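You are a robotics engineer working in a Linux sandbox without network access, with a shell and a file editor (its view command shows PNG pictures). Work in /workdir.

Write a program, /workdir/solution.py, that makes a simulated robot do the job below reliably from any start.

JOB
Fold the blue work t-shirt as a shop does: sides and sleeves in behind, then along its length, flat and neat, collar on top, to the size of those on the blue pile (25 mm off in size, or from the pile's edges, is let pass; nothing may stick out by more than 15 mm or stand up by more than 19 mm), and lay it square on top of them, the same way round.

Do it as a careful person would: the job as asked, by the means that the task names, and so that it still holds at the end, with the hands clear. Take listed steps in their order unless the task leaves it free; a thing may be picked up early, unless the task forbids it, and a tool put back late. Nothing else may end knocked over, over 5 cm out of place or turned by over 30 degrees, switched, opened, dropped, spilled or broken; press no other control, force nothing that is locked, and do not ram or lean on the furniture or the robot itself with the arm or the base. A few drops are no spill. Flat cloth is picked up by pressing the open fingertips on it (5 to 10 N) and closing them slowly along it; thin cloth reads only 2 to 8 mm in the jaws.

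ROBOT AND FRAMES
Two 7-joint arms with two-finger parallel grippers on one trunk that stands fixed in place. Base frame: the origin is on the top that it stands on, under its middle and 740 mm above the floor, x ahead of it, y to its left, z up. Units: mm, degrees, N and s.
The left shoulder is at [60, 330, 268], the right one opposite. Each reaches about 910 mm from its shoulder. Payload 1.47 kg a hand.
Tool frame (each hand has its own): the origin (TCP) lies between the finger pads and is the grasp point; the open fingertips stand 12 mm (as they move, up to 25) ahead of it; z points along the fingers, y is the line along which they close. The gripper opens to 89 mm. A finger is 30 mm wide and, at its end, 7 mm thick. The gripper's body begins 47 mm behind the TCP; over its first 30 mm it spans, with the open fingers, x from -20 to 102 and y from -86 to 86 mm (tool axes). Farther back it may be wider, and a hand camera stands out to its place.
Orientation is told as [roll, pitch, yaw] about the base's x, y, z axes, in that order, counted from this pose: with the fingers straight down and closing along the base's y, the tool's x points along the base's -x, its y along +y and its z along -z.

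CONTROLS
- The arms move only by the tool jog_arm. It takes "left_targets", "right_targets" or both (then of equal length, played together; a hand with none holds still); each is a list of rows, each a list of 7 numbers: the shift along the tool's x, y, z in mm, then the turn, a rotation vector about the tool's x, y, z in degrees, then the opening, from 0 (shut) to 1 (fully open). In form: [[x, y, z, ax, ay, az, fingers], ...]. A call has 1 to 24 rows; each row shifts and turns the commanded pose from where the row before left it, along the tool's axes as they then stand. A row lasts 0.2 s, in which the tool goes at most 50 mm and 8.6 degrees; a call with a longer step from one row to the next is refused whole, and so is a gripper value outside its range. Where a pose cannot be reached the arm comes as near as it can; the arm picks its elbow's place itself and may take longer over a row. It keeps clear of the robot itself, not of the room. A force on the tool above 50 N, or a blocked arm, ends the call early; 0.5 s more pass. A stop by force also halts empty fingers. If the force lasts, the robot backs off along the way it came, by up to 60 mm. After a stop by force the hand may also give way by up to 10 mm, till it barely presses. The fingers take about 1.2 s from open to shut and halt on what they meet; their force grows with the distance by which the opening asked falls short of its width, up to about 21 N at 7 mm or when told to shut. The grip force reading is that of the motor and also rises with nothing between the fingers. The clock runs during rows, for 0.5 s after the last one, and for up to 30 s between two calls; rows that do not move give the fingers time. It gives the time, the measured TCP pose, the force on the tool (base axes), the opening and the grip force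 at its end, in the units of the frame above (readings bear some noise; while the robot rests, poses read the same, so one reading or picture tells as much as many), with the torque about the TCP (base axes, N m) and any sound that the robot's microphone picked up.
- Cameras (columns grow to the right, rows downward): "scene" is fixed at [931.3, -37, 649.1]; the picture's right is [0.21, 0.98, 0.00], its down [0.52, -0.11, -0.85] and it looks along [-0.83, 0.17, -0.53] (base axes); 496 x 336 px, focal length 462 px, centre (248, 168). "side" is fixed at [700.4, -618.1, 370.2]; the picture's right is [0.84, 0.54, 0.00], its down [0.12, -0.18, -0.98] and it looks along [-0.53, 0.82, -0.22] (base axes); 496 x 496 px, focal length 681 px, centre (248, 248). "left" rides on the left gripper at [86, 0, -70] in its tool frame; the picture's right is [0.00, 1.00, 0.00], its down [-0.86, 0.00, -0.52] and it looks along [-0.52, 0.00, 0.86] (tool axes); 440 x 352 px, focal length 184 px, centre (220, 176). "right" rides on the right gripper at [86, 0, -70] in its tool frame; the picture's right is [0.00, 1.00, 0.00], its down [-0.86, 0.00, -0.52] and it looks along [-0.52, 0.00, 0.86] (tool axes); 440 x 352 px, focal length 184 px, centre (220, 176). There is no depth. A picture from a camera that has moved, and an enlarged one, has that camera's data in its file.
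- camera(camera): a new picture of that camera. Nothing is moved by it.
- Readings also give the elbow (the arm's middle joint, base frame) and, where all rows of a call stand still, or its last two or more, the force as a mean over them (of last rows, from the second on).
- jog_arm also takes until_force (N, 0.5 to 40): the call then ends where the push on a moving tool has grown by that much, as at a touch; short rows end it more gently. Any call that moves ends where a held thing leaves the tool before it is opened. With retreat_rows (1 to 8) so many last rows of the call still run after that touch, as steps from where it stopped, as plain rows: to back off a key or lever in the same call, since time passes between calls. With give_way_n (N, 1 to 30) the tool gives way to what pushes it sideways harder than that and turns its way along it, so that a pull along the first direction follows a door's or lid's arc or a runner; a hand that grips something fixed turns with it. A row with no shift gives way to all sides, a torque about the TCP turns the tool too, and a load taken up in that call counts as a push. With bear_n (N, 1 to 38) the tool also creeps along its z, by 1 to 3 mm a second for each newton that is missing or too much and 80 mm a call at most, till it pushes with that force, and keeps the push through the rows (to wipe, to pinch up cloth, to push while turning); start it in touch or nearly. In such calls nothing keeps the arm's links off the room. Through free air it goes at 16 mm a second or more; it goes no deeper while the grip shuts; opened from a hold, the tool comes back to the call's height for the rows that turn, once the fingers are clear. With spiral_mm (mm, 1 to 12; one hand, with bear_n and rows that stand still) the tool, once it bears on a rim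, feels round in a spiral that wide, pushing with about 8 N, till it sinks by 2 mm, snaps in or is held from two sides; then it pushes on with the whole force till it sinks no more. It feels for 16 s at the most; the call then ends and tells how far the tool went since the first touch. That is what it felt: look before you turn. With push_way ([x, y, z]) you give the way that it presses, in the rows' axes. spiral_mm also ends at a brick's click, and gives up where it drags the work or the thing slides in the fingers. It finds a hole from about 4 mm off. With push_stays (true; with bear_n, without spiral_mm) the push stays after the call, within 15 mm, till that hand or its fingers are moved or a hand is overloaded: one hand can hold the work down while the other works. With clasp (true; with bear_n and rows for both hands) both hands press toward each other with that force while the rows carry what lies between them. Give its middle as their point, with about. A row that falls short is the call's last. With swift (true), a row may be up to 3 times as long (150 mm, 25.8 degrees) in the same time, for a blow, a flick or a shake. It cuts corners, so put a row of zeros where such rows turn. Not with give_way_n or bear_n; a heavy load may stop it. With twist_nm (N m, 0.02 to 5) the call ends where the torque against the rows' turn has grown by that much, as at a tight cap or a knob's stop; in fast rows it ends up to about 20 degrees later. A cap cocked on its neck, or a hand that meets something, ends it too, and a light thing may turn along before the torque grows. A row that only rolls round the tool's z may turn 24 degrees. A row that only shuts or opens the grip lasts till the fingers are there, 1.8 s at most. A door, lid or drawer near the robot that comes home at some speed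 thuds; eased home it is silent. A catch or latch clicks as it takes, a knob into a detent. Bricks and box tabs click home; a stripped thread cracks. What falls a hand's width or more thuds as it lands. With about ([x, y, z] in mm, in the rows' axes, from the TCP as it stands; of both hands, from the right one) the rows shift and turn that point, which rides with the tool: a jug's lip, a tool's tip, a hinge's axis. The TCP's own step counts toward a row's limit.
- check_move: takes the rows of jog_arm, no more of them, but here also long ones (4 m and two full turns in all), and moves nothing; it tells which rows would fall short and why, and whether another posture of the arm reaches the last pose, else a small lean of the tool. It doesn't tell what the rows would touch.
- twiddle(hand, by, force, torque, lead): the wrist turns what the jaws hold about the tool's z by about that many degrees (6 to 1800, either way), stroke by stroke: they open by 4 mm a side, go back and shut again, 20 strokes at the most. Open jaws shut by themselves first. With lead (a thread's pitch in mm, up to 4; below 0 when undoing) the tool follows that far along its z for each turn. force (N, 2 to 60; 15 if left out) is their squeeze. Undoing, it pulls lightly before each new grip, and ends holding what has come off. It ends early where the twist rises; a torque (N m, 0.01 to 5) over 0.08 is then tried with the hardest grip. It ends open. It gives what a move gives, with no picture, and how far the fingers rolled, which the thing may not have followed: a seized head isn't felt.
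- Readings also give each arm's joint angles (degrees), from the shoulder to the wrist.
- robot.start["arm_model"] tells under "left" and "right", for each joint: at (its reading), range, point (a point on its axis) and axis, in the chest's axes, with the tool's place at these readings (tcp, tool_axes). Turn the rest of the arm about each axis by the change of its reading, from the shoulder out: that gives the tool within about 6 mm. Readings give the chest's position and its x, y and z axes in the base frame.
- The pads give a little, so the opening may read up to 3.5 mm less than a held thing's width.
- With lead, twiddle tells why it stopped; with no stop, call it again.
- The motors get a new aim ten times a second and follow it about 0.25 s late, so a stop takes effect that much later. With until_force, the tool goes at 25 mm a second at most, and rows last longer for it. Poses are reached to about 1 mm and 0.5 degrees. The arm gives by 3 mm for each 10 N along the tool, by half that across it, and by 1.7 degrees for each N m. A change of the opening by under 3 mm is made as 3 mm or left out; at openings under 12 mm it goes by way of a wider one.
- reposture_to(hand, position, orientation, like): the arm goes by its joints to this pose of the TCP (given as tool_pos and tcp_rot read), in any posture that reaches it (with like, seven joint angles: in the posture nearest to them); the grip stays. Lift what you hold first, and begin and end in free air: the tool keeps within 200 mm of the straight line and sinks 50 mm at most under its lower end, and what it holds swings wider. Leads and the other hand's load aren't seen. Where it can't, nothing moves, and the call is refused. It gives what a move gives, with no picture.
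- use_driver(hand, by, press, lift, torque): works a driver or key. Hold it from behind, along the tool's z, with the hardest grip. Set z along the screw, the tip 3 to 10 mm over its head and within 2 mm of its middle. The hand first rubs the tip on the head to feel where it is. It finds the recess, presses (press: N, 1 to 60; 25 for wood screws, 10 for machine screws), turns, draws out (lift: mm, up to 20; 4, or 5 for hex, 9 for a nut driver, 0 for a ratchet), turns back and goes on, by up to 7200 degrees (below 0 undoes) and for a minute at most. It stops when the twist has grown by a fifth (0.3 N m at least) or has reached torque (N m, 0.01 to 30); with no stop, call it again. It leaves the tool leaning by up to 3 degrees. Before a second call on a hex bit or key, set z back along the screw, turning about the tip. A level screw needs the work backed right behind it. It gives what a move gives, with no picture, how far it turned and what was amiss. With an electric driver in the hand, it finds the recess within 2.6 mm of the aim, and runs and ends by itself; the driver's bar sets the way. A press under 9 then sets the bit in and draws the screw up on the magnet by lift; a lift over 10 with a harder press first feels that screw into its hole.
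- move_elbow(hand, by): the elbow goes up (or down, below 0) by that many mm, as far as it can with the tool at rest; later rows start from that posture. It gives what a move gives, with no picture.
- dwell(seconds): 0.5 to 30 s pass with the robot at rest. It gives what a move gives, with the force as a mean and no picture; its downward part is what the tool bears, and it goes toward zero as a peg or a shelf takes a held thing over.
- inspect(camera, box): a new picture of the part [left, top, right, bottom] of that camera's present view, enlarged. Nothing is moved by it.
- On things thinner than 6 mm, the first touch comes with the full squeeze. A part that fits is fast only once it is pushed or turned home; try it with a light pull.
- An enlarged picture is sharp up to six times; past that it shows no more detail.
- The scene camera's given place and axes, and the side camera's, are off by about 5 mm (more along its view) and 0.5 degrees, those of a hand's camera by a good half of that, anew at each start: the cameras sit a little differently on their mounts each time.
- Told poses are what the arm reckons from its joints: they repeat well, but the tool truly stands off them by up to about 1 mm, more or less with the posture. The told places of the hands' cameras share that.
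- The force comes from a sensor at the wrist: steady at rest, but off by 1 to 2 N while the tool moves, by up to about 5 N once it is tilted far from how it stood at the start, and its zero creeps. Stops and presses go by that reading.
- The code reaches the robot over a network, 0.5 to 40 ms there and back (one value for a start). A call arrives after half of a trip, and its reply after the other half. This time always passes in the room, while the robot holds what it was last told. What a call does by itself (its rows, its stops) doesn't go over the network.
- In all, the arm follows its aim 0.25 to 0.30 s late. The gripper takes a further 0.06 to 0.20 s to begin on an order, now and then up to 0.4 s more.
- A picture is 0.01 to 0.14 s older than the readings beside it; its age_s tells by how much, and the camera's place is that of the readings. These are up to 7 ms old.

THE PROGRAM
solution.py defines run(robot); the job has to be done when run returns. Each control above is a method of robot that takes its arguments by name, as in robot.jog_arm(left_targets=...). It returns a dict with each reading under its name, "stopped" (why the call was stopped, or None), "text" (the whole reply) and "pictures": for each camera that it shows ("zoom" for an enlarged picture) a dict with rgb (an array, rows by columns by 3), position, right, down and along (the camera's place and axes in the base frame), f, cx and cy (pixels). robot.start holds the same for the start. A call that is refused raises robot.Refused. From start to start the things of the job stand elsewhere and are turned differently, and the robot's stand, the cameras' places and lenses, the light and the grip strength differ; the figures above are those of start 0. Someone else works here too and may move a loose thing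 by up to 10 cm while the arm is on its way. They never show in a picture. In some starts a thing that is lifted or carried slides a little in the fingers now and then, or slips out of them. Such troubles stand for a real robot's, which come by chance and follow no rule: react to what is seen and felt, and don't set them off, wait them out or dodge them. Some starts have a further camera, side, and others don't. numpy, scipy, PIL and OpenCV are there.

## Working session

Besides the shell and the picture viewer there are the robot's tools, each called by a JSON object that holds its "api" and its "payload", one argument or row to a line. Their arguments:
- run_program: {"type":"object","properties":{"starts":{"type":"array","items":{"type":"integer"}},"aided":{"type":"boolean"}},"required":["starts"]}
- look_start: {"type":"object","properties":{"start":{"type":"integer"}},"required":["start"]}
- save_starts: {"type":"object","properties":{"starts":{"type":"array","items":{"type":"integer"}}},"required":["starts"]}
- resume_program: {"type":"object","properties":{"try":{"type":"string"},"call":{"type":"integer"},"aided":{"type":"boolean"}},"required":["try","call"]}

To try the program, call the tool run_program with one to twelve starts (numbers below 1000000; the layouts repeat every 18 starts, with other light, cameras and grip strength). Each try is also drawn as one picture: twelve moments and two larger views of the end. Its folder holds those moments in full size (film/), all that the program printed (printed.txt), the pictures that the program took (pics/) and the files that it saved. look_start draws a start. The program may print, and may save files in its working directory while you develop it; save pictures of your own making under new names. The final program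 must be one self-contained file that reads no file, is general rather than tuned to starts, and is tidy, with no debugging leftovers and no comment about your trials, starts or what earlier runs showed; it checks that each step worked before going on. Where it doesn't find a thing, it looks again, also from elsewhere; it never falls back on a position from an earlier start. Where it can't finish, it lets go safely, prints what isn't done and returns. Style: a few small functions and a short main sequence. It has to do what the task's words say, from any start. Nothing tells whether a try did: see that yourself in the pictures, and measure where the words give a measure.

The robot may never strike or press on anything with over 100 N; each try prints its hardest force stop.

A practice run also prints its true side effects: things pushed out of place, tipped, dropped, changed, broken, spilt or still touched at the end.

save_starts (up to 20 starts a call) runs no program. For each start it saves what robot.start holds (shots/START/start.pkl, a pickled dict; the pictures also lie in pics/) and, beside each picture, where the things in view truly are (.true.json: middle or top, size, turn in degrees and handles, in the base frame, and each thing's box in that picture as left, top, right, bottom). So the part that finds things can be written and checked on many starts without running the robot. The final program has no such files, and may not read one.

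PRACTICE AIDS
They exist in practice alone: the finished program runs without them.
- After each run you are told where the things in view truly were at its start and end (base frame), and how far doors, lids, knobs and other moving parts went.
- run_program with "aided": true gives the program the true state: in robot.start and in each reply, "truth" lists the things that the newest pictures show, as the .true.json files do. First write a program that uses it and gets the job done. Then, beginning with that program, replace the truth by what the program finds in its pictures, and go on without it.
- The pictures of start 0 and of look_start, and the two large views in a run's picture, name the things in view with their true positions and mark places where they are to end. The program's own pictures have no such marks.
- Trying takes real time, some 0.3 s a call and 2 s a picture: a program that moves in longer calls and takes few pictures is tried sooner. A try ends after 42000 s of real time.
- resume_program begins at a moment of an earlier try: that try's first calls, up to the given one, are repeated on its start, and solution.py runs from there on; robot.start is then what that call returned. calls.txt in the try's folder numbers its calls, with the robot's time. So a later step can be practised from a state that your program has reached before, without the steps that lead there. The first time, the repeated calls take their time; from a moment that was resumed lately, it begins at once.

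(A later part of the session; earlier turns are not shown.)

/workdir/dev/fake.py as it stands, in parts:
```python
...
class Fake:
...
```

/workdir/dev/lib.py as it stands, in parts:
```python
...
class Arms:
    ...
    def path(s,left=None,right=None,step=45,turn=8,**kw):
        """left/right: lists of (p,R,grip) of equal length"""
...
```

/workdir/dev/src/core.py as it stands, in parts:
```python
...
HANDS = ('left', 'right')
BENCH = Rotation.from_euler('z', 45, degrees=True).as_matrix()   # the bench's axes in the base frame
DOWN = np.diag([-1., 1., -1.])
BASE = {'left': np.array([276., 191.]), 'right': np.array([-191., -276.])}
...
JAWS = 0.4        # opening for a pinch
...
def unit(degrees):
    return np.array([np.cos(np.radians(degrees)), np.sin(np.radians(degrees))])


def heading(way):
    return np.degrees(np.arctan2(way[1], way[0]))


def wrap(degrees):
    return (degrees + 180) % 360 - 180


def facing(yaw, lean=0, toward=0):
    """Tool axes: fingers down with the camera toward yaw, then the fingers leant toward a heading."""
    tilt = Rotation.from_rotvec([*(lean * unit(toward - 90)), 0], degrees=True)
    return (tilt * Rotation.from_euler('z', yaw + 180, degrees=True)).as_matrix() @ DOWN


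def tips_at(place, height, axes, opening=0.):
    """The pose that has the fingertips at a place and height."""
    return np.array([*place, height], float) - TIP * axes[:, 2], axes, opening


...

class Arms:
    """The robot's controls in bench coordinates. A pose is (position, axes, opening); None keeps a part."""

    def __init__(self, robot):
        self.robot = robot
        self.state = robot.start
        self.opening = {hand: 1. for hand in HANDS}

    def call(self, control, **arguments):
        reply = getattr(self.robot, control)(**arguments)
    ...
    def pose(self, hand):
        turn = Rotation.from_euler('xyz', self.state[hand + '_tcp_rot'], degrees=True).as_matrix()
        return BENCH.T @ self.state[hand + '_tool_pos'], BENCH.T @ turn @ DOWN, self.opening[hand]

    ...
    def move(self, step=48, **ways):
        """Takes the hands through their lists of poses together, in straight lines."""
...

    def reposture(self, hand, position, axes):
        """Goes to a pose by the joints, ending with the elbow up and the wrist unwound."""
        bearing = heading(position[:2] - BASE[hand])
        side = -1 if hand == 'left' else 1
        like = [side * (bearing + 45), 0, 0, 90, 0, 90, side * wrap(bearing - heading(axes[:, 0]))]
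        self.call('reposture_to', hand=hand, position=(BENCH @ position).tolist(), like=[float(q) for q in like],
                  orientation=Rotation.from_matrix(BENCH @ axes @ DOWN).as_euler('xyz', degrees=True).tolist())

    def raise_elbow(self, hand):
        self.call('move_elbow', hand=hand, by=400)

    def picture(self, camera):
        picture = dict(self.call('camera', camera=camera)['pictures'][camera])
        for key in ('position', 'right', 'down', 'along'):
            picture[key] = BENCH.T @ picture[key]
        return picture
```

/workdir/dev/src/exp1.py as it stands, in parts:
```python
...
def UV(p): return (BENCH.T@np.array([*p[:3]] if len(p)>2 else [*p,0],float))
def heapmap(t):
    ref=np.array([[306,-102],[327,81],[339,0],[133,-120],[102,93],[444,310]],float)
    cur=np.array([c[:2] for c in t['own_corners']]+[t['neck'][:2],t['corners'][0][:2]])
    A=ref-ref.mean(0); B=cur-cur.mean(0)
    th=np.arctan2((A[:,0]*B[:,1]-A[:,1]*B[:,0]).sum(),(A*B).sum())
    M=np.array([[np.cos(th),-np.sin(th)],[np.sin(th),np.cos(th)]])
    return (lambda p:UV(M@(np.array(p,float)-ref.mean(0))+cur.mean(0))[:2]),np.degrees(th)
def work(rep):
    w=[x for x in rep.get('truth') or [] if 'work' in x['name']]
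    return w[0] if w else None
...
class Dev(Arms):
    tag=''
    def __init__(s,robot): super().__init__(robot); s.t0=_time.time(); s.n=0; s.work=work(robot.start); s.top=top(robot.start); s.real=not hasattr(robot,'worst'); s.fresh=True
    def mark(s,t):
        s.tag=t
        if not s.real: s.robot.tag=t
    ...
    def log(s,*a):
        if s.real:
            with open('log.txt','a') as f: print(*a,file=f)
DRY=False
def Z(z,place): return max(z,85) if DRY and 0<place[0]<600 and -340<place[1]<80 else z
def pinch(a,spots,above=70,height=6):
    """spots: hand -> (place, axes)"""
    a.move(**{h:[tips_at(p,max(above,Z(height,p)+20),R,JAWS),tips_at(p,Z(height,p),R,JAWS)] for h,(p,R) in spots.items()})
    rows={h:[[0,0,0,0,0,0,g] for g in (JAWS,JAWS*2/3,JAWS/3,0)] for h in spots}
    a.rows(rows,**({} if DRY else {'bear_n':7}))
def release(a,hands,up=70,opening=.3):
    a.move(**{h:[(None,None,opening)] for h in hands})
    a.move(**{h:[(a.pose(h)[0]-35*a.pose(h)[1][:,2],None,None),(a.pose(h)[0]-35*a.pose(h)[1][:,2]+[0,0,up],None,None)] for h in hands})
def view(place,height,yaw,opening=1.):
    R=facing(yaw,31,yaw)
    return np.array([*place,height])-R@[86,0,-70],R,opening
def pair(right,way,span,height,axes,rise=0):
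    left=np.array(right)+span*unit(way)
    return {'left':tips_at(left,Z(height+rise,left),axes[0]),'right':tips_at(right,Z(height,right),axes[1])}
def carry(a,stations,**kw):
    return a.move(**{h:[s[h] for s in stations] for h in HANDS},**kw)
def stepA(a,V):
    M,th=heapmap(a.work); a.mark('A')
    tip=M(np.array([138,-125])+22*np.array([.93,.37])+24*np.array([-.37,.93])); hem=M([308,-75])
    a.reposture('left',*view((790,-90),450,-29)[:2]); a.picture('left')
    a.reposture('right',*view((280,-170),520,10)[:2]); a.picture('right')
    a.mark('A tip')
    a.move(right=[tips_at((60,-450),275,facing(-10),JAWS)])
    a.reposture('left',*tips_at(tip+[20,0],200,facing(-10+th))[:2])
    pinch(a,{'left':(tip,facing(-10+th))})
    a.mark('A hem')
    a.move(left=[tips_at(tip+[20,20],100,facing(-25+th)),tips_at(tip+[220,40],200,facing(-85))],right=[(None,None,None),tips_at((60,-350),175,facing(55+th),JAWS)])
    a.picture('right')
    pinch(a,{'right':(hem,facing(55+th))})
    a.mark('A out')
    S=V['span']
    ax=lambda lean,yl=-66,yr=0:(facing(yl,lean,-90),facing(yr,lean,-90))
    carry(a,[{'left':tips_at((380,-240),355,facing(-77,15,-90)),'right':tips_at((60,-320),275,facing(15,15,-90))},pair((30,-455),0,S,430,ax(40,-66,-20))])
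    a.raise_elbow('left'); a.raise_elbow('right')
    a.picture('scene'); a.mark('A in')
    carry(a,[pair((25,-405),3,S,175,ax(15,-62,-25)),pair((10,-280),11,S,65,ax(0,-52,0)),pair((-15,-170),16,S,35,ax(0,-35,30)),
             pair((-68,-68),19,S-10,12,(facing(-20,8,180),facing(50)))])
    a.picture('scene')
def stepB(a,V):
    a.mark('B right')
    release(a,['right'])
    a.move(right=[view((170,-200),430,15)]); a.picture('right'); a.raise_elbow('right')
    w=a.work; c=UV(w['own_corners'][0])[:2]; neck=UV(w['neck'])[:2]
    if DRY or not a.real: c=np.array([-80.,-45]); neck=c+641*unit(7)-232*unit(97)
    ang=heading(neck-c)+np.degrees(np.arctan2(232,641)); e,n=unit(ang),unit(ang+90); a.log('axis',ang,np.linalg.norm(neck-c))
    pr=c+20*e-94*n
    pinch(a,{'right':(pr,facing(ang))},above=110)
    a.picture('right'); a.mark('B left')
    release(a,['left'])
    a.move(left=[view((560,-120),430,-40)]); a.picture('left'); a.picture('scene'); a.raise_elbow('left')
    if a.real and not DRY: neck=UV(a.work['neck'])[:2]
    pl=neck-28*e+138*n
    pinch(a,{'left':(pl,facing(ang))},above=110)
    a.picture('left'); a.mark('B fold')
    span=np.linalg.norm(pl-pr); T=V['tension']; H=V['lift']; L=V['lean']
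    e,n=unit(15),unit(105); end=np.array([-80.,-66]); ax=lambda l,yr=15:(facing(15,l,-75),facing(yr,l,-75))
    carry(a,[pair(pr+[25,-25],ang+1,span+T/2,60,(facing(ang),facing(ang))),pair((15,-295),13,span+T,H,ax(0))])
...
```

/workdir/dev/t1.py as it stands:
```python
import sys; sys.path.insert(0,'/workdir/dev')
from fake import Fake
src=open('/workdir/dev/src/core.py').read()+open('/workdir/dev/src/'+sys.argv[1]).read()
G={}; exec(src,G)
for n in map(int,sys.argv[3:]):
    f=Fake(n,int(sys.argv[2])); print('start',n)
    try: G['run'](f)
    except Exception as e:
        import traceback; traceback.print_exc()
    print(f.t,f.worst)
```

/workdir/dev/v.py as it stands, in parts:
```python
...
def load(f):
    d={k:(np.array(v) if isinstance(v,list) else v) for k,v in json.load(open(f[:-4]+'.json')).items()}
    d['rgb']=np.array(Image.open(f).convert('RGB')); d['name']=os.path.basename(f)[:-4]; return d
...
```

```bash
cd /workdir/dev; python3 - <<'E'
s=open('src/core.py').read()
a=s.index("def facing("); b=s.index("def tips_at")
s=s[:a]+'''def facing(yaw, lean=(0, 0)):
    """Tool axes: fingers down with the camera toward yaw, then leant by so many degrees toward u and v."""
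    tilt = Rotation.from_rotvec([lean[1], -lean[0], 0], degrees=True)
    return (tilt * Rotation.from_euler('z', yaw + 180, degrees=True)).as_matrix() @ DOWN


'''+s[b:]
s=s.replace('''class Arms:
''','''class Chain:
    """One arm's kinematics."""

    def __init__(self, start, hand):
        model, chest = start['arm_model'][hand], np.array(start['chest position'])
        self.at = np.array(model['at'])
        self.points = (model['point'] + chest) @ BENCH
        self.axes = np.array(model['axis']) @ BENCH
        self.tcp = (model['tcp'] + chest) @ BENCH
        self.tool = BENCH.T @ np.array(model['tool_axes']).T

    def forward(self, angles):
        """The tool's position and axes, and each joint's point and axis."""
        turn, shift, points, axes = np.eye(3), np.zeros(3), [], []
        for point, axis, angle in zip(self.points, self.axes, np.radians(angles - self.at)):
            points.append(turn @ point + shift)
            axes.append(turn @ axis)
            turn = turn @ cv2.Rodrigues(axis * angle)[0]
            shift = points[-1] - turn @ point
        return turn @ self.tcp + shift, turn @ self.tool, np.array(points), np.array(axes)

    def solve(self, position, tool, angles):
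        """Joint angles for a pose, with the third joint left as given."""
        angles, free = np.array(angles, float), np.arange(7) != 2
        for _ in range(80):
            at, turn, points, axes = self.forward(angles)
            error = np.r_[(position - at) / 250, cv2.Rodrigues(tool @ turn.T)[0].ravel()]
            jacobian = np.vstack([np.cross(axes, at - points).T / 250, axes.T]) * free
            change = np.degrees(jacobian.T @ np.linalg.solve(jacobian @ jacobian.T + 0.002 * np.eye(6), error))
            angles += change / max(1, np.abs(change).max() / 15)
            if np.abs(change).max() < 0.05:
                break
        return angles


class Arms:
''')
s=s.replace("        self.opening = {hand: 1. for hand in HANDS}\n","        self.opening = {hand: 1. for hand in HANDS}\n        self.chain = {hand: Chain(robot.start, hand) for hand in HANDS}\n")
s=s.replace("def reposture(self, hand, position, axes):","def reposture(self, hand, pose, swivel=0):")
s=s.replace('''        bearing = heading(position[:2] - BASE[hand])
''','''        position, axes = pose[:2]
        bearing = heading(position[:2] - BASE[hand])
''')
s=s.replace("like = [side * (bearing + 45), 0, 0, 90, 0, 90, side * wrap(bearing - heading(axes[:, 0]))]",
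"""roll = wrap(bearing - heading(axes[:, 1]) - 90)
        like = self.chain[hand].solve(position, axes, [side * (bearing + 45) - swivel, 0, swivel, 110, 0, 60, side * roll])""")
s=s.replace("like=[float(q) for q in like]","like=like.tolist()")
open('src/core.py','w').write(s)

s=open('src/exp1.py').read()
s=s.replace("not hasattr(robot,'worst')","type(robot).__name__!='Fake'").replace("R=facing(yaw,31,yaw)","R=facing(yaw,31*unit(yaw))")
a=s.index("def pinch("); b=s.index("def release")
s=s[:a]+'''def pinch(a,spots,above=70,height=6):
    """spots: hand -> (place, axes)"""
    a.move(**{h:[tips_at(p,max(above,Z(height,p)+20),R,JAWS),tips_at(p,Z(height,p),R,JAWS)] for h,(p,R) in spots.items()})
    rows={h:[[0,0,0,0,0,0,g] for g in (JAWS,JAWS*2/3,JAWS/3,0)] for h in spots}
    a.rows(rows,**({} if DRY else {'bear_n':7}))
'''+s[b:]
a=s.index("def stepA")
s=s[:a]+'''def stepA(a,V):
    M,th=heapmap(a.work); a.mark('A')
    tip=M(np.array([138,-125])+22*np.array([.93,.37])+24*np.array([-.37,.93])); hem=M([308,-75])
    a.reposture('left',view((790,-90),450,-29)); a.picture('left')
    a.reposture('right',view((280,-170),520,10)); a.picture('right')
    a.mark('A tip')
    a.reposture('right',tips_at((80,-450),275,facing(0)))
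    a.reposture('left',tips_at(tip+[20,0],200,facing(-10+th)))
    pinch(a,{'left':(tip,facing(-10+th))})
    a.mark('A hem')
    a.move(left=[tips_at(tip+[20,20],100,facing(-25+th)),tips_at(tip+[220,40],200,facing(-85))],right=[(None,None,None),tips_at((80,-350),175,facing(55+th),JAWS)])
    a.picture('right')
    pinch(a,{'right':(hem,facing(55+th))})
    a.mark('A out')
    S=V['span']
    ax=lambda lean,yl=-66,yr=0,inw=0:(facing(yl,(0,-lean)),facing(yr,(-inw,-lean)))
    carry(a,[{'left':tips_at((400,-240),355,facing(-77,(0,-15))),'right':tips_at((80,-320),275,facing(15,(0,-15)))},pair((40,-455),0,S,430,ax(35,-66,-20))])
    a.raise_elbow('left')
    a.picture('scene'); a.mark('A in')
    carry(a,[pair((25,-405),3,S,175,ax(15,-62,-25,10)),pair((0,-280),11,S,65,ax(0,-52,0,12)),pair((-30,-170),16,S,35,ax(0,-35,10,12)),
             pair((-72,-64),19,S-10,12,(facing(-20,(-12,0)),facing(0,(-5,0))))])
    a.picture('scene')
def stepB(a,V):
    a.mark('B right')
    release(a,['right'])
    a.reposture('right',view((200,-200),430,10)); a.picture('right')
    w=a.work; c=UV(w['own_corners'][0])[:2]; neck=UV(w['neck'])[:2]
    if DRY or not a.real: c=np.array([-82.,-42]); neck=c+641*unit(7)-232*unit(97)
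    ang=heading(neck-c)+np.degrees(np.arctan2(232,641)); e,n=unit(ang),unit(ang+90); a.log('axis',ang,np.linalg.norm(neck-c))
    pr=c+20*e-V['hemflap']*n
    a.reposture('right',tips_at(pr+[15,0],100,facing(ang,-8*e)))
    pinch(a,{'right':(pr,facing(ang,-6*e))},above=50)
    a.picture('right'); a.mark('B left')
    release(a,['left'],up=30)
    a.reposture('left',view((600,-120),430,-40)); a.picture('left'); a.picture('scene')
    if a.real and not DRY: neck=UV(a.work['neck'])[:2]
    pl=neck-28*e+138*n
    pinch(a,{'left':(pl,facing(ang))},above=110)
    a.picture('left'); a.mark('B fold')
    span=np.linalg.norm(pl-pr); T=V['tension']; H=V['lift']; L=V['lean']
    e,n=unit(15),unit(105); end=np.array([-78.,-62]); ax=lambda l,yr=15,i=10,il=0:(facing(15,-l*n-il*e),facing(yr,-i*e))
    carry(a,[pair(pr+[25,-25],ang+1,span+T/2,60,(facing(ang),facing(ang,-10*e))),pair((5,-295),14,span+T,H,ax(0))])
    a.picture('scene'); a.picture('side')
    carry(a,[pair((-25,-215),15,span+T,150,ax(0)),pair(end-45*n+[4,0],15,span+T,25,ax(L,10,7,6)),pair(end,15,span,5,ax(L,8,5,8))])
    a.picture('scene')
    release(a,HANDS,up=30)
    return end,span
def survey(a):
    a.reposture('left',view((620,-60),430,-33)); a.reposture('right',view((190,-200),430,10)); a.picture('left'); a.picture('right'); a.picture('scene')
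def stepC(a,V,end,span):
    a.mark('C look'); e,n=unit(15),unit(105)
    survey(a)
    pr=end-262*n; pl=end+span*e-(272-V['lean']*.3)*n; way=heading(pl-pr)
    a.mark('C pinch')
    a.reposture('right',tips_at(pr+[15,0],100,facing(15,-10*e)))
    pinch(a,{'left':(pl,facing(15)),'right':(pr,facing(15,-7*e))},above=90)
    a.picture('left'); a.picture('right'); a.mark('C fold')
    T=V['tension']; H=V['lift']; L=V['lean']; ax=lambda l:(facing(15,l*n),facing(15,l*n-10*e))
    carry(a,[pair(pr+50*n+[8,0],way,span+T/2,60,ax(0)),pair(pr+V['back']*n,way,span+T,H,ax(0))])
    a.picture('scene'); a.picture('side')
    carry(a,[pair(pr+40*n+[5,0],way,span+T,25,ax(L)),pair(pr+[3,0],way,span,5,ax(L))])
    a.picture('scene')
    release(a,HANDS,up=30)
    return pr,span,way
def reach(point,height):
    d=point-BASE['right']; lim=np.interp(height,[50,150,250,410],[898,912,920,912])
    return point-max(0,np.linalg.norm(d)-lim)*unit(heading(d))
def stepD(a,V,pr2,span,way):
    a.mark('D look'); e,n=unit(way),unit(way+90)
    survey(a)
    t=a.top; pc=UV(t['centre'])[:2]; rot=t['yaw']-45
    mid=pr2+(span+28+24-352)*e
    spin=V['spin']
    pl=mid+14*n; pr=mid+250*n; S=236
    a.mark('D pinch')
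    a.reposture('left',tips_at(pl+[20,0],110,facing(-75)),V['swl'])
    a.reposture('right',tips_at(pr+[-20,0],110,facing(-75+spin)),V['swr'])
    pinch(a,{'left':(pl,facing(-75)),'right':(pr,facing(-75+spin))},above=90)
    a.picture('left'); a.picture('right'); a.mark('D lift')
    def st(r,way,z,tl,tr,S=S+V['dten'],tow=None):
        r=np.array(r,float); l=r+S*unit(way)
        return {'left':tips_at(l,z,facing(way,tl*unit(way))),'right':tips_at(r,z,facing(way+spin,tr*unit(way if tow is None else tow)))}
    x,y=unit(rot),unit(rot+90)
    fin=pc-S/2*x-(174-8)*y
    def over(d,z,tl,tr):
        r=reach(fin+d*y,z); b=heading(r-BASE['right'])
        return st(r,rot,z,tl,tr,tow=b)
    carry(a,[st(pr+[10,-20],-72,110,0,0),st(pr+[60,-90],-55,260,5,5,tow=0),st((340,-110),-25,410,10,25,tow=0)])
    a.picture('scene'); a.picture('side'); a.mark('D over')
    carry(a,[st((480,-20),-8,420,15,50,tow=15),over(350,415,25,80)])
    a.picture('scene'); a.picture('side'); a.picture('right'); a.mark('D drape')
    carry(a,[over(290,355,25,77),over(190,245,25,70),over(95,140,28,64),over(25,65,32,58),over(0,50,35,57)],step=V['dstep'])
    a.picture('scene'); a.picture('left'); a.picture('right'); a.mark('D off')
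    release(a,HANDS)
    a.move(left=[view(pc,430,-30)],right=[tips_at((400,-330),200,facing(spin,(40,0)),.5)]); a.picture('left'); a.picture('side'); a.picture('scene')
V0=dict(span=535,tension=18,lift=245,lean=20,back=225,spin=0,dten=8,dstep=48,hemflap=94,swl=0,swr=0)
VAR={}
def run(robot):
    a=Dev(robot); key=tuple(int(c) for c in a.work['centre'][:2]); V={**V0,**VAR.get(key,{})}; a.log(key,V)
    stepA(a,V); end,span=stepB(a,V); stepD(a,V,*stepC(a,V,end,span))
'''
open('src/exp1.py','w').write(s)
E
python3 t1.py exp1.py 2 2
```

```text
start 2
  1   4.0 A          l[757, -72, 346] q[-16, -9, 0, 119, 0, 38, -1] r[321, -335, 331] q[27, 7, 13, 92, -2, 81, -140]
  3   8.0 A          l[757, -72, 346] q[-16, -9, 0, 119, 0, 38, -1] r[243, -177, 416] q[59, -29, 0, 125, -2, 53, 5]
  5  12.0 A tip      l[757, -72, 346] q[-16, -9, 0, 119, 0, 38, -1] r[80, -450, 300] q[12, -31, 0, 134, 0, 77, -33]
  6  16.0 A tip      l[59, -173, 225] q[76, -8, 0, 127, 0, 62, 111] r[80, -450, 300] q[12, -31, 0, 134, 0, 77, -33]
  7  17.5 A tip      l[39, -172, 31] q[77, 14, 1, 137, -1, 29, 113] r[80, -450, 300] q[12, -31, 0, 134, 0, 77, -33]
  8  21.1 A tip      l[39, -172, 31] q[77, 14, 1, 137, -1, 29, 113] r[80, -450, 300] q[12, -31, 0, 134, 0, 77, -33]
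  9  23.8 A hem      l[259, -132, 225] q[70, -31, -20, 144, -11, 65, 18] r[80, -350, 200] q[30, -37, 0, 154, 0, 63, -70]
 11  25.5 A hem      l[259, -132, 225] q[70, -31, -20, 144, -11, 65, 18] r[165, -271, 31] q[35, 3, 11, 153, -1, 24, -53]
 12  29.1 A hem      l[259, -132, 225] q[70, -31, -20, 144, -11, 65, 18] r[165, -271, 31] q[35, 3, 11, 153, -1, 24, -53]
 13  32.0 A out      l[575, -441, 450] q[42, 32, -47, 58, 46, 73, -20] r[40, -441, 451] q[10, -48, 15, 127, -21, 85, -5]
 14  33.8 A out      l[575, -441, 451] q[14, 25, 0, 60, 19, 65, -10] r[40, -441, 451] q[10, -48, 15, 127, -21, 85, -5]
 16  37.9 A in       l[429, 107, 36] q[-4, -29, -24, 178, -11, 41, 10] r[-70, -64, 37] q[65, -22, 47, 170, 39, 34, 30] !lim 3 l J4
 18  38.6 B right    l[429, 107, 36] q[-4, -29, -24, 178, -11, 41, 10] r[-70, -64, 37] q[65, -22, 47, 170, 39, 34, 30] !pole 6 r body !lim 3 l J4
 19  39.7 B right    l[429, 107, 36] q[-4, -29, -24, 178, -11, 41, 10] r[-67, -64, 142] q[67, -46, 35, 163, 31, 64, 31] !lim 3 l J4
 20  43.7 B right    l[429, 107, 36] q[-4, -29, -24, 178, -11, 41, 10] r[163, -207, 326] q[56, -48, 0, 152, -1, 45, 2] !back -10 up !lim 3 l J4
 22  47.7 B right    l[429, 107, 36] q[-4, -29, -24, 178, -11, 41, 10] r[-32, -132, 125] q[83, -41, 0, 168, 5, 60, 29] !lim 3 l J4
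 23  48.8 B right    l[429, 107, 36] q[-4, -29, -24, 178, -11, 41, 10] r[-48, -133, 31] q[87, -24, 2, 178, 8, 31, 29] !lim 3 r J4
 24  52.4 B right    l[429, 107, 36] q[-4, -29, -24, 178, -11, 41, 10] r[-48, -133, 31] q[87, -24, 2, 178, 8, 31, 29] !lim 3 r J4
 26  53.1 B left     l[429, 107, 36] q[-4, -29, -24, 178, -11, 41, 10] r[-48, -133, 31] q[87, -24, 2, 178, 8, 31, 29] !lim 3 r J4
 27  54.0 B left     l[437, 107, 101] q[-6, -44, -20, 172, -10, 61, 12] r[-48, -133, 31] q[87, -24, 2, 178, 8, 31, 29] !lim 3 r J4
 28  58.0 B left     l[571, -96, 326] q[0, -36, 0, 145, -4, 40, 8] r[-48, -133, 31] q[87, -24, 2, 178, 8, 31, 29] !lim 3 r J4
 31  60.5 B left     l[538, -61, 31] q[-11, 4, 10, 151, -2, 25, 52] r[-48, -133, 31] q[87, -24, 2, 178, 8, 31, 29] !lim 3 r J4
 32  64.1 B left     l[538, -61, 31] q[-11, 4, 10, 151, -2, 25, 52] r[-48, -133, 31] q[87, -24, 2, 178, 8, 31, 29] !lim 3 r J4
 34  66.0 B fold     l[598, -147, 270] q[-10, -2, 11, 112, 0, 70, 61] r[9, -294, 270] q[68, -51, -17, 147, -13, 93, -1] !back -6 up
 37  68.3 B fold     l[496, 101, 28] q[-9, -18, -28, 175, 35, 24, -8] r[-76, -61, 30] q[94, -15, 14, 171, 16, 28, 40] !back -9 up
 39  69.0 B fold     l[496, 101, 28] q[-9, -18, -28, 175, 35, 24, -8] r[-76, -61, 30] q[94, -15, 14, 171, 16, 28, 40] !pole 8 r body
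 40  69.9 B fold     l[497, 113, 91] q[-27, -36, -18, 174, 16, 43, 7] r[-73, -61, 95] q[93, -31, 12, 168, 13, 47, 41]
 41  73.9 C look     l[588, -40, 326] q[-8, -41, 0, 148, -3, 42, 6] r[-73, -61, 95] q[93, -31, 12, 168, 13, 47, 41]
 42  77.9 C look     l[588, -40, 326] q[-8, -41, 0, 148, -3, 42, 6] r[153, -207, 326] q[57, -50, 0, 153, -1, 47, 2] !back -17 up
 46  81.9 C pinch    l[588, -40, 326] q[-8, -41, 0, 148, -3, 42, 6] r[9, -314, 125] q[38, -41, 0, 168, -4, 62, -20]
 47  84.2 C pinch    l[564, -165, 31] q[-13, 19, 19, 131, -11, 32, 74] r[-7, -314, 31] q[36, -27, -1, 180, -6, 34, -20] !back -14 up !lim 1 r J4
 48  87.8 C pinch    l[564, -165, 31] q[-13, 19, 19, 131, -11, 32, 74] r[-7, -314, 31] q[36, -27, -1, 180, -6, 34, -20] !lim 1 r J4
 51  89.9 C fold     l[523, 56, 270] q[-25, -40, 6, 144, 4, 76, 39] r[-64, -97, 270] q[63, -50, 21, 145, 19, 92, 15] !back -25 up !lim 3 r J4
 54  92.2 C fold     l[569, -174, 28] q[-12, 33, 24, 109, -22, 62, 84] r[-1, -322, 28] q[44, -11, -23, 167, 7, 44, -44] !back -28 up
 56  92.9 C fold     l[569, -174, 28] q[-12, 33, 24, 109, -22, 62, 84] r[-1, -322, 28] q[44, -11, -23, 167, 7, 44, -44]
 57  93.8 C fold     l[572, -185, 91] q[-13, 28, 26, 104, -19, 71, 82] r[8, -332, 90] q[41, -23, -21, 162, 1, 60, -39]
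 58  97.8 D look     l[588, -40, 326] q[-8, -41, 0, 148, -3, 42, 6] r[8, -332, 90] q[41, -23, -21, 162, 1, 60, -39]
 59 101.8 D look     l[588, -40, 326] q[-8, -41, 0, 148, -3, 42, 6] r[153, -207, 326] q[57, -50, 0, 153, -1, 47, 2] !back -17 up
 63 105.8 D pinch    l[290, -228, 135] q[43, -2, 0, 136, 0, 46, 13] r[153, -207, 326] q[57, -50, 0, 153, -1, 47, 2] !back -17 up !arms 33 Lwri-Rcam
 64 109.8 D pinch    l[290, -228, 135] q[43, -2, 0, 136, 0, 46, 13] r[190, 1, 135] q[81, 7, 0, 125, 0, 48, 111]
 65 110.9 D pinch    l[270, -228, 31] q[44, 12, 1, 140, -1, 28, 16] r[210, 1, 31] q[80, 22, 0, 125, 0, 33, 109] !arms 32 Lwri-Rwri
 66 114.5 D pinch    l[270, -228, 31] q[44, 12, 1, 140, -1, 28, 16] r[210, 1, 31] q[80, 22, 0, 125, 0, 33, 109] !arms 33 Lwri-Rwri
 69 117.4 D lift     l[557, -211, 435] q[28, -2, -15, 87, -6, 86, 33] r[329, -110, 433] q[72, -4, -6, 96, -10, 64, 49]
 72 119.9 D over     l[889, 71, 438] q[0, 15, -39, 76, 5, 67, 10] r[633, 54, 419] q[65, 60, 3, 39, -9, 1, 27]
 76 123.0 D drape    l[902, -277, 70] q[16, 65, -34, 64, 6, 33, 49] r[652, -284, 64] q[44, 71, -4, 62, -20, -11, 19] !arms 25 Lwri-Rcam
 80 123.7 D off      l[902, -277, 70] q[16, 65, -34, 64, 6, 33, 49] r[652, -284, 64] q[44, 71, -4, 62, -20, -11, 19] !arms 25 Lwri-Rcam
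 81 124.8 D off      l[882, -277, 169] q[20, 53, -37, 69, 4, 40, 47] r[622, -284, 153] q[44, 53, -4, 80, -22, -11, 20] !arms 35 Lwri-Rcam
 82 126.5 D off      l[752, -96, 326] q[26, -8, -38, 120, -10, 36, 8] r[384, -330, 219] q[-19, 7, 58, 133, -5, 3, -4]
126.48472994959958 {'wall': (37, 'elb', 'B left'), 'back': (-28, 'up', 'C fold'), 'self': (30, 'l wri-sho', 'B fold'), 'pole': (6, 'r body', 'B right'), 'lim': (1, 'r J4', 'C pinch'), 'short': (0, 'right', 'D off'), 'arms': (25, 'Lwri-Rcam', 'D off')}
```

```bash
cd /workdir/dev; python3 - <<'E'
import json,glob
K={}
for s in range(18):
    for f in glob.glob(f'/workdir/shots/{s}/pics/*.true.json'):
        for x in json.load(open(f))['things']:
            if 'work' in x['name']: K[s]=tuple(int(c) for c in x['centre'][:2])
print(K); open('keys.py','w').write('KEY='+repr(K)+'\n')
E
cat > mk.sh <<'E'
#!/bin/bash
cd /workdir/dev; cat "$@" > ../solution.py; python3 -m py_compile ../solution.py && wc -l ../solution.py; rm -rf ../__pycache__
E
chmod +x mk.sh
cat > src/var.py <<'E'
DRY=True
VAR={KEY[2]:{},KEY[5]:dict(spin=90),KEY[9]:dict(spin=90),KEY[13]:dict(lean=0),KEY[6]:{}}
E
./mk.sh src/core.py keys.py src/exp1.py src/var.py
cat > t1.py <<'E'
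import sys; sys.path.insert(0,'/workdir/dev')
from fake import Fake
G={}; exec(open('/workdir/solution.py').read(),G)
for n in map(int,sys.argv[2:]):
    f=Fake(n,int(sys.argv[1])); print('start',n)
    try: G['run'](f)
    except Exception as e:
        import traceback; traceback.print_exc()
    print(round(f.t),f.worst)
E
python3 t1.py 0 2 5 9 13 6
```

```text
{0: (260, -3), 1: (319, 78), 2: (302, 102), 3: (309, 124), 4: (275, 92), 5: (304, 94), 6: (298, 120), 7: (322, 77), 8: (328, 87), 9: (365, 66), 10: (283, 124), 11: (316, 99), 12: (285, 129), 13: (286, 141), 14: (322, 87), 15: (320, 94), 16: (278, 27), 17: (314, 119)}
319 ../solution.py
start 2
111 {'wall': (34, 'elb', 'B left'), 'back': (-28, 'up', 'C fold'), 'self': (27, 'l wri-sho', 'B fold'), 'pole': (6, 'r body', 'B right'), 'lim': (1, 'r J4', 'C pinch'), 'short': (0, 'right', 'D off'), 'arms': (25, 'Lwri-Rcam', 'D off')}
start 5
110 {'wall': (-1, 'up', 'A hem'), 'back': (-29, 'up', 'C fold'), 'self': (27, 'l wri-sho', 'B fold'), 'pole': (6, 'r body', 'B right'), 'lim': (1, 'r J4', 'C pinch'), 'short': (0, 'right', 'D off'), 'arms': (32, 'Lwri-Rwri', 'D pinch')}
start 9
110 {'wall': (32, 'elb', 'B left'), 'back': (-28, 'up', 'C fold'), 'self': (27, 'l wri-sho', 'B fold'), 'pole': (6, 'r body', 'B right'), 'lim': (1, 'r J4', 'C pinch'), 'short': (0, 'right', 'D off'), 'arms': (32, 'Lwri-Rwri', 'D pinch')}
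start 13
111 {'wall': (11, 'up', 'A hem'), 'back': (-26, 'up', 'C fold'), 'self': (32, 'r wri-col', 'C pinch'), 'pole': (6, 'r body', 'B right'), 'lim': (1, 'r J4', 'C pinch'), 'short': (0, 'right', 'D off'), 'arms': (19, 'Lwri-Rcam', 'D off')}
start 6
111 {'wall': (20, 'up', 'A hem'), 'back': (-28, 'up', 'C fold'), 'arms': (30, 'Lwri-Rcam', 'D off'), 'self': (27, 'l wri-sho', 'B fold'), 'pole': (6, 'r body', 'B right'), 'lim': (1, 'r J4', 'C pinch'), 'short': (0, 'right', 'D off')}
```

{"api": "run_program", "payload": {
  "starts": [2,5,9,13,6],
  "aided": true
}}

```text
start 2: the program ran to its end; ended at 105 s after 85 calls; force stops 0; side effects: none; picture: runs/010_start2/film.png
truly, at the start (base frame, mm): blue work t-shirt middle [302.0, 102.0, 17.0], its own corners (two of the hem, then the upper outer ends) [[306.0, -102.0, 2.0], [327.0, 81.0, 6.0], [339.0, 0.0, 1.0], [133.0, -120.0, 3.0]], the middle of its top edge [102.0, 93.0, 6.0], 29% lying open; folded blue t-shirt middle [636.0, 474.0, 29.0], turned 47.0 degrees; folded blue t-shirt middle [628.0, 473.0, 9.0], turned 45.0 degrees
truly, at the end (base frame, mm): blue work t-shirt middle [302.0, 102.0, 17.0], its own corners (two of the hem, then the upper outer ends) [[306.0, -102.0, 2.0], [327.0, 81.0, 6.0], [339.0, 0.0, 1.0], [133.0, -120.0, 3.0]], the middle of its top edge [102.0, 93.0, 6.0], 29% lying open; folded blue t-shirt middle [636.0, 473.0, 29.0], turned 47.0 degrees; folded blue t-shirt middle [628.0, 473.0, 9.0], turned 45.0 degrees

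start 5: the program ran to its end; ended at 102 s after 85 calls; force stops 0; side effects: none; picture: runs/010_start5/film.png
truly, at the start (base frame, mm): blue work t-shirt middle [304.0, 94.0, 17.0], its own corners (two of the hem, then the upper outer ends) [[249.0, -103.0, 2.0], [322.0, 66.0, 6.0], [310.0, -15.0, 1.0], [78.0, -70.0, 3.0]], the middle of its top edge [109.0, 143.0, 6.0], 30% lying open; folded blue t-shirt middle [578.0, 531.0, 29.0], turned 36.0 degrees; folded blue t-shirt middle [574.0, 532.0, 9.0], turned 34.0 degrees
truly, at the end (base frame, mm): blue work t-shirt middle [304.0, 94.0, 17.0], its own corners (two of the hem, then the upper outer ends) [[249.0, -103.0, 2.0], [322.0, 66.0, 6.0], [310.0, -15.0, 1.0], [78.0, -70.0, 3.0]], the middle of its top edge [109.0, 143.0, 6.0], 30% lying open; folded blue t-shirt middle [578.0, 531.0, 29.0], turned 36.0 degrees; folded blue t-shirt middle [574.0, 532.0, 9.0], turned 34.0 degrees

start 9: the program crashed; ended at 81 s after 64 calls; force stops 0; side effects: none; picture: runs/010_start9/film.png
truly, at the start (base frame, mm): blue work t-shirt middle [365.0, 66.0, 17.0], its own corners (two of the hem, then the upper outer ends) [[339.0, -137.0, 2.0], [386.0, 41.0, 6.0], [386.0, -41.0, 1.0], [165.0, -130.0, 3.0]], the middle of its top edge [164.0, 85.0, 6.0], 29% lying open; folded blue t-shirt middle [662.0, 471.0, 29.0], turned 50.0 degrees; folded blue t-shirt middle [653.0, 467.0, 9.0], turned 48.0 degrees
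truly, at the end (base frame, mm): blue work t-shirt middle [365.0, 66.0, 17.0], its own corners (two of the hem, then the upper outer ends) [[339.0, -137.0, 2.0], [386.0, 41.0, 6.0], [386.0, -41.0, 1.0], [165.0, -130.0, 3.0]], the middle of its top edge [164.0, 85.0, 6.0], 29% lying open
Traceback (most recent call last):
  File "solution.py", line 317, in run
    stepA(a,V); end,span=stepB(a,V); stepD(a,V,*stepC(a,V,end,span))
                                     ~~~~~^^^^^^^^^^^^^^^^^^^^^^^^^^
  File "solution.py", line 294, in stepD
    a.reposture('right',tips_at(pr+[-20,0],110,facing(-75+spin)),V['swr'])
    ~~~~~~~~~~~^^^^^^^^^^^^^^^^^^^^^^^^^^^^^^^^^^^^^^^^^^^^^^^^^^^^^^^^^^^
  File "solution.py", line 147, in reposture
    self.call('reposture_to', hand=hand, position=(BENCH @ position).tolist(), like=like.tolist(),
    ~~~~~~~~~^^^^^^^^^^^^^^^^^^^^^^^^^^^^^^^^^^^^^^^^^^^^^^^^^^^^^^^^^^^^^^^^^^^^^^^^^^^^^^^^^^^^^
  File "solution.py", line 184, in call
    try: r=super().call(control,**kw)
           ~~~~~~~~~~~~^^^^^^^^^^^^^^
  File "solution.py", line 94, in call
    reply = getattr(self.robot, control)(**arguments)
Refused: it found no way there; nothing moved

start 13: the program crashed; ended at 79 s after 64 calls; force stops 0; side effects: pressed on wall with the arm or base; picture: runs/010_start13/film.png
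truly, at the start (base frame, mm): blue work t-shirt middle [286.0, 141.0, 17.0], its own corners (two of the hem, then the upper outer ends) [[286.0, -64.0, 2.0], [311.0, 118.0, 6.0], [321.0, 37.0, 1.0], [113.0, -78.0, 3.0]], the middle of its top edge [85.0, 135.0, 6.0], 29% lying open; folded blue t-shirt middle [594.0, 529.0, 29.0], turned 43.0 degrees; folded blue t-shirt middle [589.0, 532.0, 9.0], turned 41.0 degrees
truly, at the end (base frame, mm): blue work t-shirt middle [286.0, 141.0, 17.0], its own corners (two of the hem, then the upper outer ends) [[286.0, -64.0, 2.0], [311.0, 118.0, 6.0], [321.0, 37.0, 1.0], [113.0, -78.0, 3.0]], the middle of its top edge [85.0, 135.0, 6.0], 29% lying open
Traceback (most recent call last):
  File "solution.py", line 317, in run
    stepA(a,V); end,span=stepB(a,V); stepD(a,V,*stepC(a,V,end,span))
                                     ~~~~~^^^^^^^^^^^^^^^^^^^^^^^^^^
  File "solution.py", line 294, in stepD
    a.reposture('right',tips_at(pr+[-20,0],110,facing(-75+spin)),V['swr'])
    ~~~~~~~~~~~^^^^^^^^^^^^^^^^^^^^^^^^^^^^^^^^^^^^^^^^^^^^^^^^^^^^^^^^^^^
  File "solution.py", line 147, in reposture
    self.call('reposture_to', hand=hand, position=(BENCH @ position).tolist(), like=like.tolist(),
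    ~~~~~~~~~^^^^^^^^^^^^^^^^^^^^^^^^^^^^^^^^^^^^^^^^^^^^^^^^^^^^^^^^^^^^^^^^^^^^^^^^^^^^^^^^^^^^^
  File "solution.py", line 184, in call
    try: r=super().call(control,**kw)
           ~~~~~~~~~~~~^^^^^^^^^^^^^^
  File "solution.py", line 94, in call
    reply = getattr(self.robot, control)(**arguments)
Refused: it found no way there; nothing moved

start 6: the program ran to its end; ended at 105 s after 85 calls; force stops 0; side effects: none; picture: runs/010_start6/film.png
truly, at the start (base frame, mm): blue work t-shirt middle [298.0, 120.0, 17.0], its own corners (two of the hem, then the upper outer ends) [[286.0, -84.0, 2.0], [321.0, 96.0, 6.0], [327.0, 15.0, 1.0], [112.0, -89.0, 3.0]], the middle of its top edge [97.0, 126.0, 6.0], 29% lying open; folded blue t-shirt middle [622.0, 501.0, 29.0], turned 63.0 degrees
truly, at the end (base frame, mm): blue work t-shirt middle [298.0, 120.0, 17.0], its own corners (two of the hem, then the upper outer ends) [[286.0, -84.0, 2.0], [321.0, 96.0, 6.0], [327.0, 15.0, 1.0], [112.0, -89.0, 3.0]], the middle of its top edge [97.0, 126.0, 6.0], 29% lying open; folded blue t-shirt middle [622.0, 501.0, 29.0], turned 63.0 degrees; folded blue t-shirt middle [620.0, 499.0, 9.0], turned 61.0 degrees
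```

```bash
cd /workdir; grep -v ' pic ' runs/010_start2/log.txt | sed 's/F\[[^]]*\] //g' | cut -c1-230; for s in 5 9 13 6; do echo == $s; grep -E 'stopped|REFUSED|short' runs/010_start$s/log.txt | sed 's/F\[[^]]*\] //g'| cut -c1-330; done; grep 'A hem' runs/010_start13/log.txt runs/010_start5/log.txt | cut -c1-200
```

```text
(302, 102) {'span': 535, 'tension': 18, 'lift': 245, 'lean': 20, 'back': 225, 'spin': 0, 'dten': 8, 'dstep': 48, 'hemflap': 94, 'swl': 0, 'swr': 0}
1 A t3.2 r2 |l [768, -78, 324] w88.7 q[-18, -9, 1, 119, 0, 38, -1] |r [321, -334, 306] w88.7 q[27, 7, 13, 92, -2, 81, -140] 
3 A t6.9 r5 |l [768, -78, 325] w88.7 q[-18, -9, 1, 119, 0, 39, -1] |r [256, -174, 394] w88.7 q[59, -29, 0, 126, -3, 52, 5] 
5 A tip t8.7 r6 |l [768, -78, 325] w88.7 q[-18, -9, 1, 119, 0, 39, -1] |r [80, -450, 274] w88.7 q[12, -31, 0, 134, 0, 77, -33] 
6 A tip t11.8 r9 |l [59, -172, 200] w88.7 q[73, -9, 3, 127, 0, 62, 110] |r [80, -450, 275] w88.7 q[12, -31, 0, 134, 0, 77, -33] 
7 A tip t13.2 r9 |l [39, -173, 85] w35.5 q[73, 4, 5, 134, 0, 43, 114] |r [80, -450, 275] w88.7 q[12, -31, 0, 134, 0, 77, -33] 
8 A tip t15.1 r11 |l [39, -173, 85] w0.0 q[73, 4, 5, 134, 0, 43, 114] |r [81, -450, 275] w88.7 q[12, -31, 0, 134, 0, 77, -33] 
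9 A hem t17.7 r13 |l [259, -133, 200] w0.0 q[68, -30, -18, 144, -9, 65, 16] |r [79, -350, 175] w35.5 q[30, -37, 0, 154, 0, 63, -70] 
11 A hem t19.1 r14 |l [259, -133, 200] w0.0 q[68, -30, -18, 144, -9, 65, 16] |r [165, -271, 85] w35.5 q[36, -11, 10, 150, 3, 41, -56] 
12 A hem t21.5 r16 |l [259, -133, 200] w0.0 q[68, -30, -18, 144, -9, 65, 16] |r [165, -271, 85] w0.0 q[36, -11, 10, 150, 3, 41, -56] 
13 A out t24.4 r18 |l [573, -456, 431] w0.0 q[38, 31, -41, 57, 43, 72, -19] |r [41, -455, 430] w0.0 q[8, -48, 16, 127, -20, 85, -6] 
14 A out t25.5 r19 |l [572, -456, 432] w0.0 q[32, 28, -29, 58, 35, 69, -16] |r [41, -455, 430] w0.0 q[8, -48, 16, 127, -20, 85, -6] 
16 A in t30.0 r24 |l [438, 78, 27] w0.0 q[20, -35, -46, 174, -30, 46, 27] |r [-64, -89, 16] w0.0 q[62, -26, 44, 172, 38, 39, 22] stopped in row 19 (left hand): the arm was blocked; the commanded pose is now the measured one
18 B right t31.4 r26 |l [438, 78, 27] w0.0 q[20, -35, -46, 174, -30, 46, 27] |r [-63, -90, 16] w26.8 q[62, -26, 44, 172, 38, 39, 22] 
19 B right t32.5 r27 |l [438, 78, 27] w0.0 q[20, -35, -46, 174, -30, 46, 27] |r [-60, -90, 121] w26.8 q[63, -48, 32, 164, 29, 68, 24] 
20 B right t34.1 r28 |l [438, 77, 27] w0.0 q[20, -35, -46, 174, -30, 46, 27] |r [176, -205, 304] w26.8 q[55, -48, 1, 151, 0, 46, 1] 
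axis 7.000000000000002 681.6927460373918
22 B right t35.6 r29 |l [438, 78, 27] w0.0 q[20, -35, -46, 174, -30, 46, 27] |r [-36, -133, 99] w26.8 q[84, -41, -1, 168, 4, 60, 29] 
23 B right t36.8 r30 |l [438, 77, 27] w0.0 q[20, -35, -46, 174, -30, 46, 27] |r [-51, -132, 7] w35.9 q[87, -24, 1, 178, 8, 32, 29] 
24 B right t38.9 r32 |l [438, 78, 27] w0.0 q[20, -35, -46, 174, -30, 46, 27] |r [-51, -132, 7] w0.0 q[87, -24, 1, 178, 8, 32, 29] 
26 B left t40.3 r33 |l [438, 78, 27] w26.8 q[20, -35, -46, 174, -30, 46, 27] |r [-51, -132, 7] w0.0 q[87, -24, 1, 178, 8, 32, 29] 
27 B left t42.2 r35 |l [439, 80, 31] w26.8 q[17, -34, -41, 173, -26, 46, 24] |r [-51, -132, 7] w0.0 q[87, -24, 1, 178, 8, 32, 29] stopped in row 2 (left hand): the arm was blocked (forearm on something outside); the commanded pose
28 B left t44.0 r36 |l [581, -105, 304] w26.8 q[0, -36, 0, 145, -4, 40, 8] |r [-51, -132, 7] w0.0 q[87, -24, 1, 178, 8, 32, 29] 
31 B left t46.7 r39 |l [538, -60, 85] w35.9 q[-10, -10, 9, 149, 2, 40, 49] |r [-51, -132, 7] w0.0 q[87, -24, 1, 178, 8, 32, 29] 
32 B left t48.9 r40 |l [538, -60, 85] w0.0 q[-10, -10, 9, 149, 2, 40, 49] |r [-51, -132, 7] w0.0 q[87, -24, 1, 178, 8, 32, 29] 
34 B fold t50.9 r43 |l [598, -148, 244] w0.0 q[-9, -2, 11, 112, 0, 70, 61] |r [5, -295, 244] w0.0 q[68, -51, -17, 147, -13, 93, -1] 
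37 B fold t53.5 r46 |l [495, 90, 5] w0.0 q[-4, -19, -34, 176, 32, 22, -6] |r [-80, -62, 5] w0.0 q[93, -15, 16, 171, 17, 28, 39] 
39 B fold t54.9 r47 |l [495, 90, 5] w27.2 q[-4, -19, -34, 176, 31, 22, -5] |r [-80, -62, 5] w26.8 q[93, -15, 15, 171, 17, 28, 39] 
40 B fold t55.8 r48 |l [496, 103, 66] w26.8 q[-24, -37, -22, 175, 13, 42, 8] |r [-77, -62, 70] w26.8 q[93, -31, 12, 168, 14, 47, 41] 
41 C look t57.9 r50 |l [600, -46, 303] w26.8 q[-8, -41, 0, 148, -3, 42, 6] |r [-76, -62, 70] w26.8 q[93, -31, 12, 168, 14, 47, 41] 
42 C look t59.5 r51 |l [600, -46, 303] w26.8 q[-8, -41, 0, 148, -3, 42, 6] |r [166, -204, 305] w26.8 q[56, -50, 1, 152, 0, 47, 1] 
46 C pinch t61.0 r53 |l [600, -46, 303] w26.8 q[-8, -41, 0, 148, -3, 42, 6] |r [5, -316, 99] w26.8 q[38, -41, 0, 168, -4, 62, -20] 
47 C pinch t64.1 r55 |l [563, -165, 86] w35.9 q[-15, 8, 21, 129, -4, 44, 69] |r [-11, -314, 7] w34.0 q[36, -28, 0, 180, -6, 34, -20] 
48 C pinch t66.7 r56 |l [563, -165, 86] w0.0 q[-15, 8, 21, 129, -4, 44, 69] |r [-11, -314, 7] w0.0 q[36, -28, 0, 180, -6, 34, -20] 
51 C fold t69.1 r59 |l [523, 56, 245] w0.0 q[-22, -40, 4, 144, 3, 76, 41] |r [-68, -98, 245] w0.0 q[61, -50, 22, 145, 19, 93, 14] 
54 C fold t72.1 r63 |l [566, -165, 85] w0.0 q[-11, 24, 23, 106, -16, 72, 80] |r [-7, -315, 5] w0.0 q[41, -11, -20, 167, 8, 44, -44] 
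56 C fold t74.3 r65 |l [566, -165, 85] w26.8 q[-11, 24, 23, 106, -16, 72, 80] |r [-7, -314, 6] w27.2 q[41, -11, -20, 167, 8, 45, -44] 
57 C fold t75.3 r66 |l [570, -177, 149] w26.8 q[-10, 21, 23, 99, -14, 81, 78] |r [2, -324, 67] w26.8 q[40, -23, -20, 162, 2, 60, -39] 
58 D look t77.5 r67 |l [599, -46, 305] w26.8 q[-7, -42, 0, 148, -3, 42, 6] |r [2, -324, 67] w26.8 q[40, -23, -20, 162, 2, 60, -39] 
59 D look t79.8 r69 |l [599, -46, 305] w26.8 q[-8, -41, 0, 148, -4, 42, 6] |r [166, -204, 304] w26.8 q[56, -50, 1, 153, 0, 47, 2] 
63 D pinch t81.6 r71 |l [289, -228, 109] w26.8 q[40, -2, 3, 136, 0, 46, 13] |r [166, -205, 304] w26.8 q[56, -50, 1, 153, 0, 47, 2] 
64 D pinch t84.8 r73 |l [290, -227, 110] w26.8 q[40, -2, 3, 136, 0, 46, 13] |r [190, 1, 110] w26.8 q[75, 7, 6, 125, -1, 48, 112] 
65 D pinch t86.5 r75 |l [269, -228, 85] w35.9 q[41, 1, 4, 137, 0, 42, 15] |r [210, 0, 85] w35.9 q[78, 12, 1, 123, 0, 45, 109] 
66 D pinch t89.3 r76 |l [269, -228, 85] w0.0 q[41, 1, 4, 137, 0, 42, 15] |r [210, 1, 86] w0.0 q[78, 12, 1, 123, 0, 45, 109] 
69 D lift t91.9 r79 |l [561, -211, 409] w0.0 q[23, -2, -10, 88, -6, 86, 33] |r [340, -109, 410] w0.0 q[67, -4, -1, 96, -10, 65, 48] 
72 D over t94.8 r82 |l [899, 72, 414] w0.0 q[-1, 15, -38, 76, 5, 68, 10] |r [656, 63, 414] w0.0 q[65, 60, 4, 39, -11, 1, 28] 
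76 D drape t98.9 r87 |l [916, -275, 51] w0.0 q[15, 64, -32, 65, 3, 32, 50] |r [674, -285, 52] w0.0 q[44, 71, -4, 62, -19, -10, 19] 
80 D off t101.1 r92 |l [915, -277, 51] w26.8 q[15, 64, -32, 64, 3, 33, 50] |r [674, -285, 52] w27.2 q[44, 71, -4, 61, -19, -10, 19] 
81 D off t102.4 r93 |l [895, -277, 150] w26.8 q[19, 52, -34, 69, 2, 40, 48] |r [644, -285, 141] w26.8 q[44, 53, -4, 80, -21, -11, 19] 
82 D off t105.0 r95 |l [763, -102, 304] w88.7 q[22, -8, -34, 120, -9, 36, 7] |r [400, -331, 200] w44.5 q[-19, 7, 58, 134, -4, 3, -5] 
== 5
== 9
27 B left t43.6 r35 |l [433, 109, 46] w26.8 q[2, -40, -32, 175, -19, 53, 17] |r [-50, -132, 6] w0.0 q[87, -24, 1, 178, 8, 31, 29] stopped in row 2 (left hand): the arm was blocked (forearm on something outside); the commanded pose is now the measured one
REFUSED reposture_to it found no way there; nothing moved
== 13
27 B left t43.8 r35 |l [430, 114, 50] w26.8 q[2, -40, -31, 174, -19, 56, 17] |r [-49, -133, 6] w0.0 q[86, -24, 2, 178, 8, 31, 29] stopped in row 2 (left hand): the arm was blocked (forearm on something outside); the commanded pose is now the measured one
REFUSED reposture_to it found no way there; nothing moved
== 6
27 B left t44.8 r35 |l [435, 108, 65] w26.8 q[1, -44, -30, 173, -18, 59, 16] |r [-50, -133, 6] w0.0 q[87, -24, 1, 178, 9, 31, 28] stopped in row 2 (left hand): the arm was blocked (forearm on something outside); the commanded pose is now the measured one
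runs/010_start13/log.txt:9 A hem t18.6 r14 |l [274, -90, 201] F[0.1, -0.2, 0.1] w0.0 q[76, -44, -26, 150, -18, 71, 23] |r [80, -349, 175] F[-0.1, -0.1, 0.1] w36.0 q[30, -37, 0, 154, 0, 63, -69] 
runs/010_start13/log.txt:11 A hem t20.1 r16 |l [274, -89, 201] F[0.1, -0.3, 0.0] w0.0 q[76, -43, -26, 150, -18, 71, 23] |r [177, -230, 86] F[0.1, 0.2, 0.0] w36.0 q[37, -8, 15, 147, 3, 41, -49] 
runs/010_start13/log.txt:12 A hem t22.3 r17 |l [274, -90, 201] F[-0.1, 0.1, 0.1] w0.0 q[76, -43, -26, 150, -18, 71, 23] |r [178, -230, 86] F[-0.3, 0.3, 0.1] w0.0 q[37, -8, 15, 147, 3, 41, -49] 
runs/010_start5/log.txt:9 A hem t17.9 r13 |l [255, -67, 200] F[0.1, -0.5, 0.0] w0.0 q[75, -47, -21, 153, -16, 73, 25] |r [79, -349, 174] F[-0.1, -0.1, 0.0] w35.5 q[27, -37, 3, 154, 2, 63, -55] 
runs/010_start5/log.txt:11 A hem t19.2 r15 |l [255, -67, 200] F[0.2, -0.5, -0.2] w0.0 q[75, -47, -21, 153, -16, 73, 25] |r [128, -237, 86] F[0.0, 0.0, 0.0] w35.1 q[35, -18, 18, 156, 9, 42, -38] 
runs/010_start5/log.txt:12 A hem t21.2 r16 |l [255, -67, 200] F[0.1, -0.4, -0.1] w0.0 q[75, -47, -21, 153, -16, 73, 25] |r [128, -237, 86] F[-0.1, 0.1, -0.2] w0.0 q[34, -19, 18, 156, 9, 42, -38] 
```

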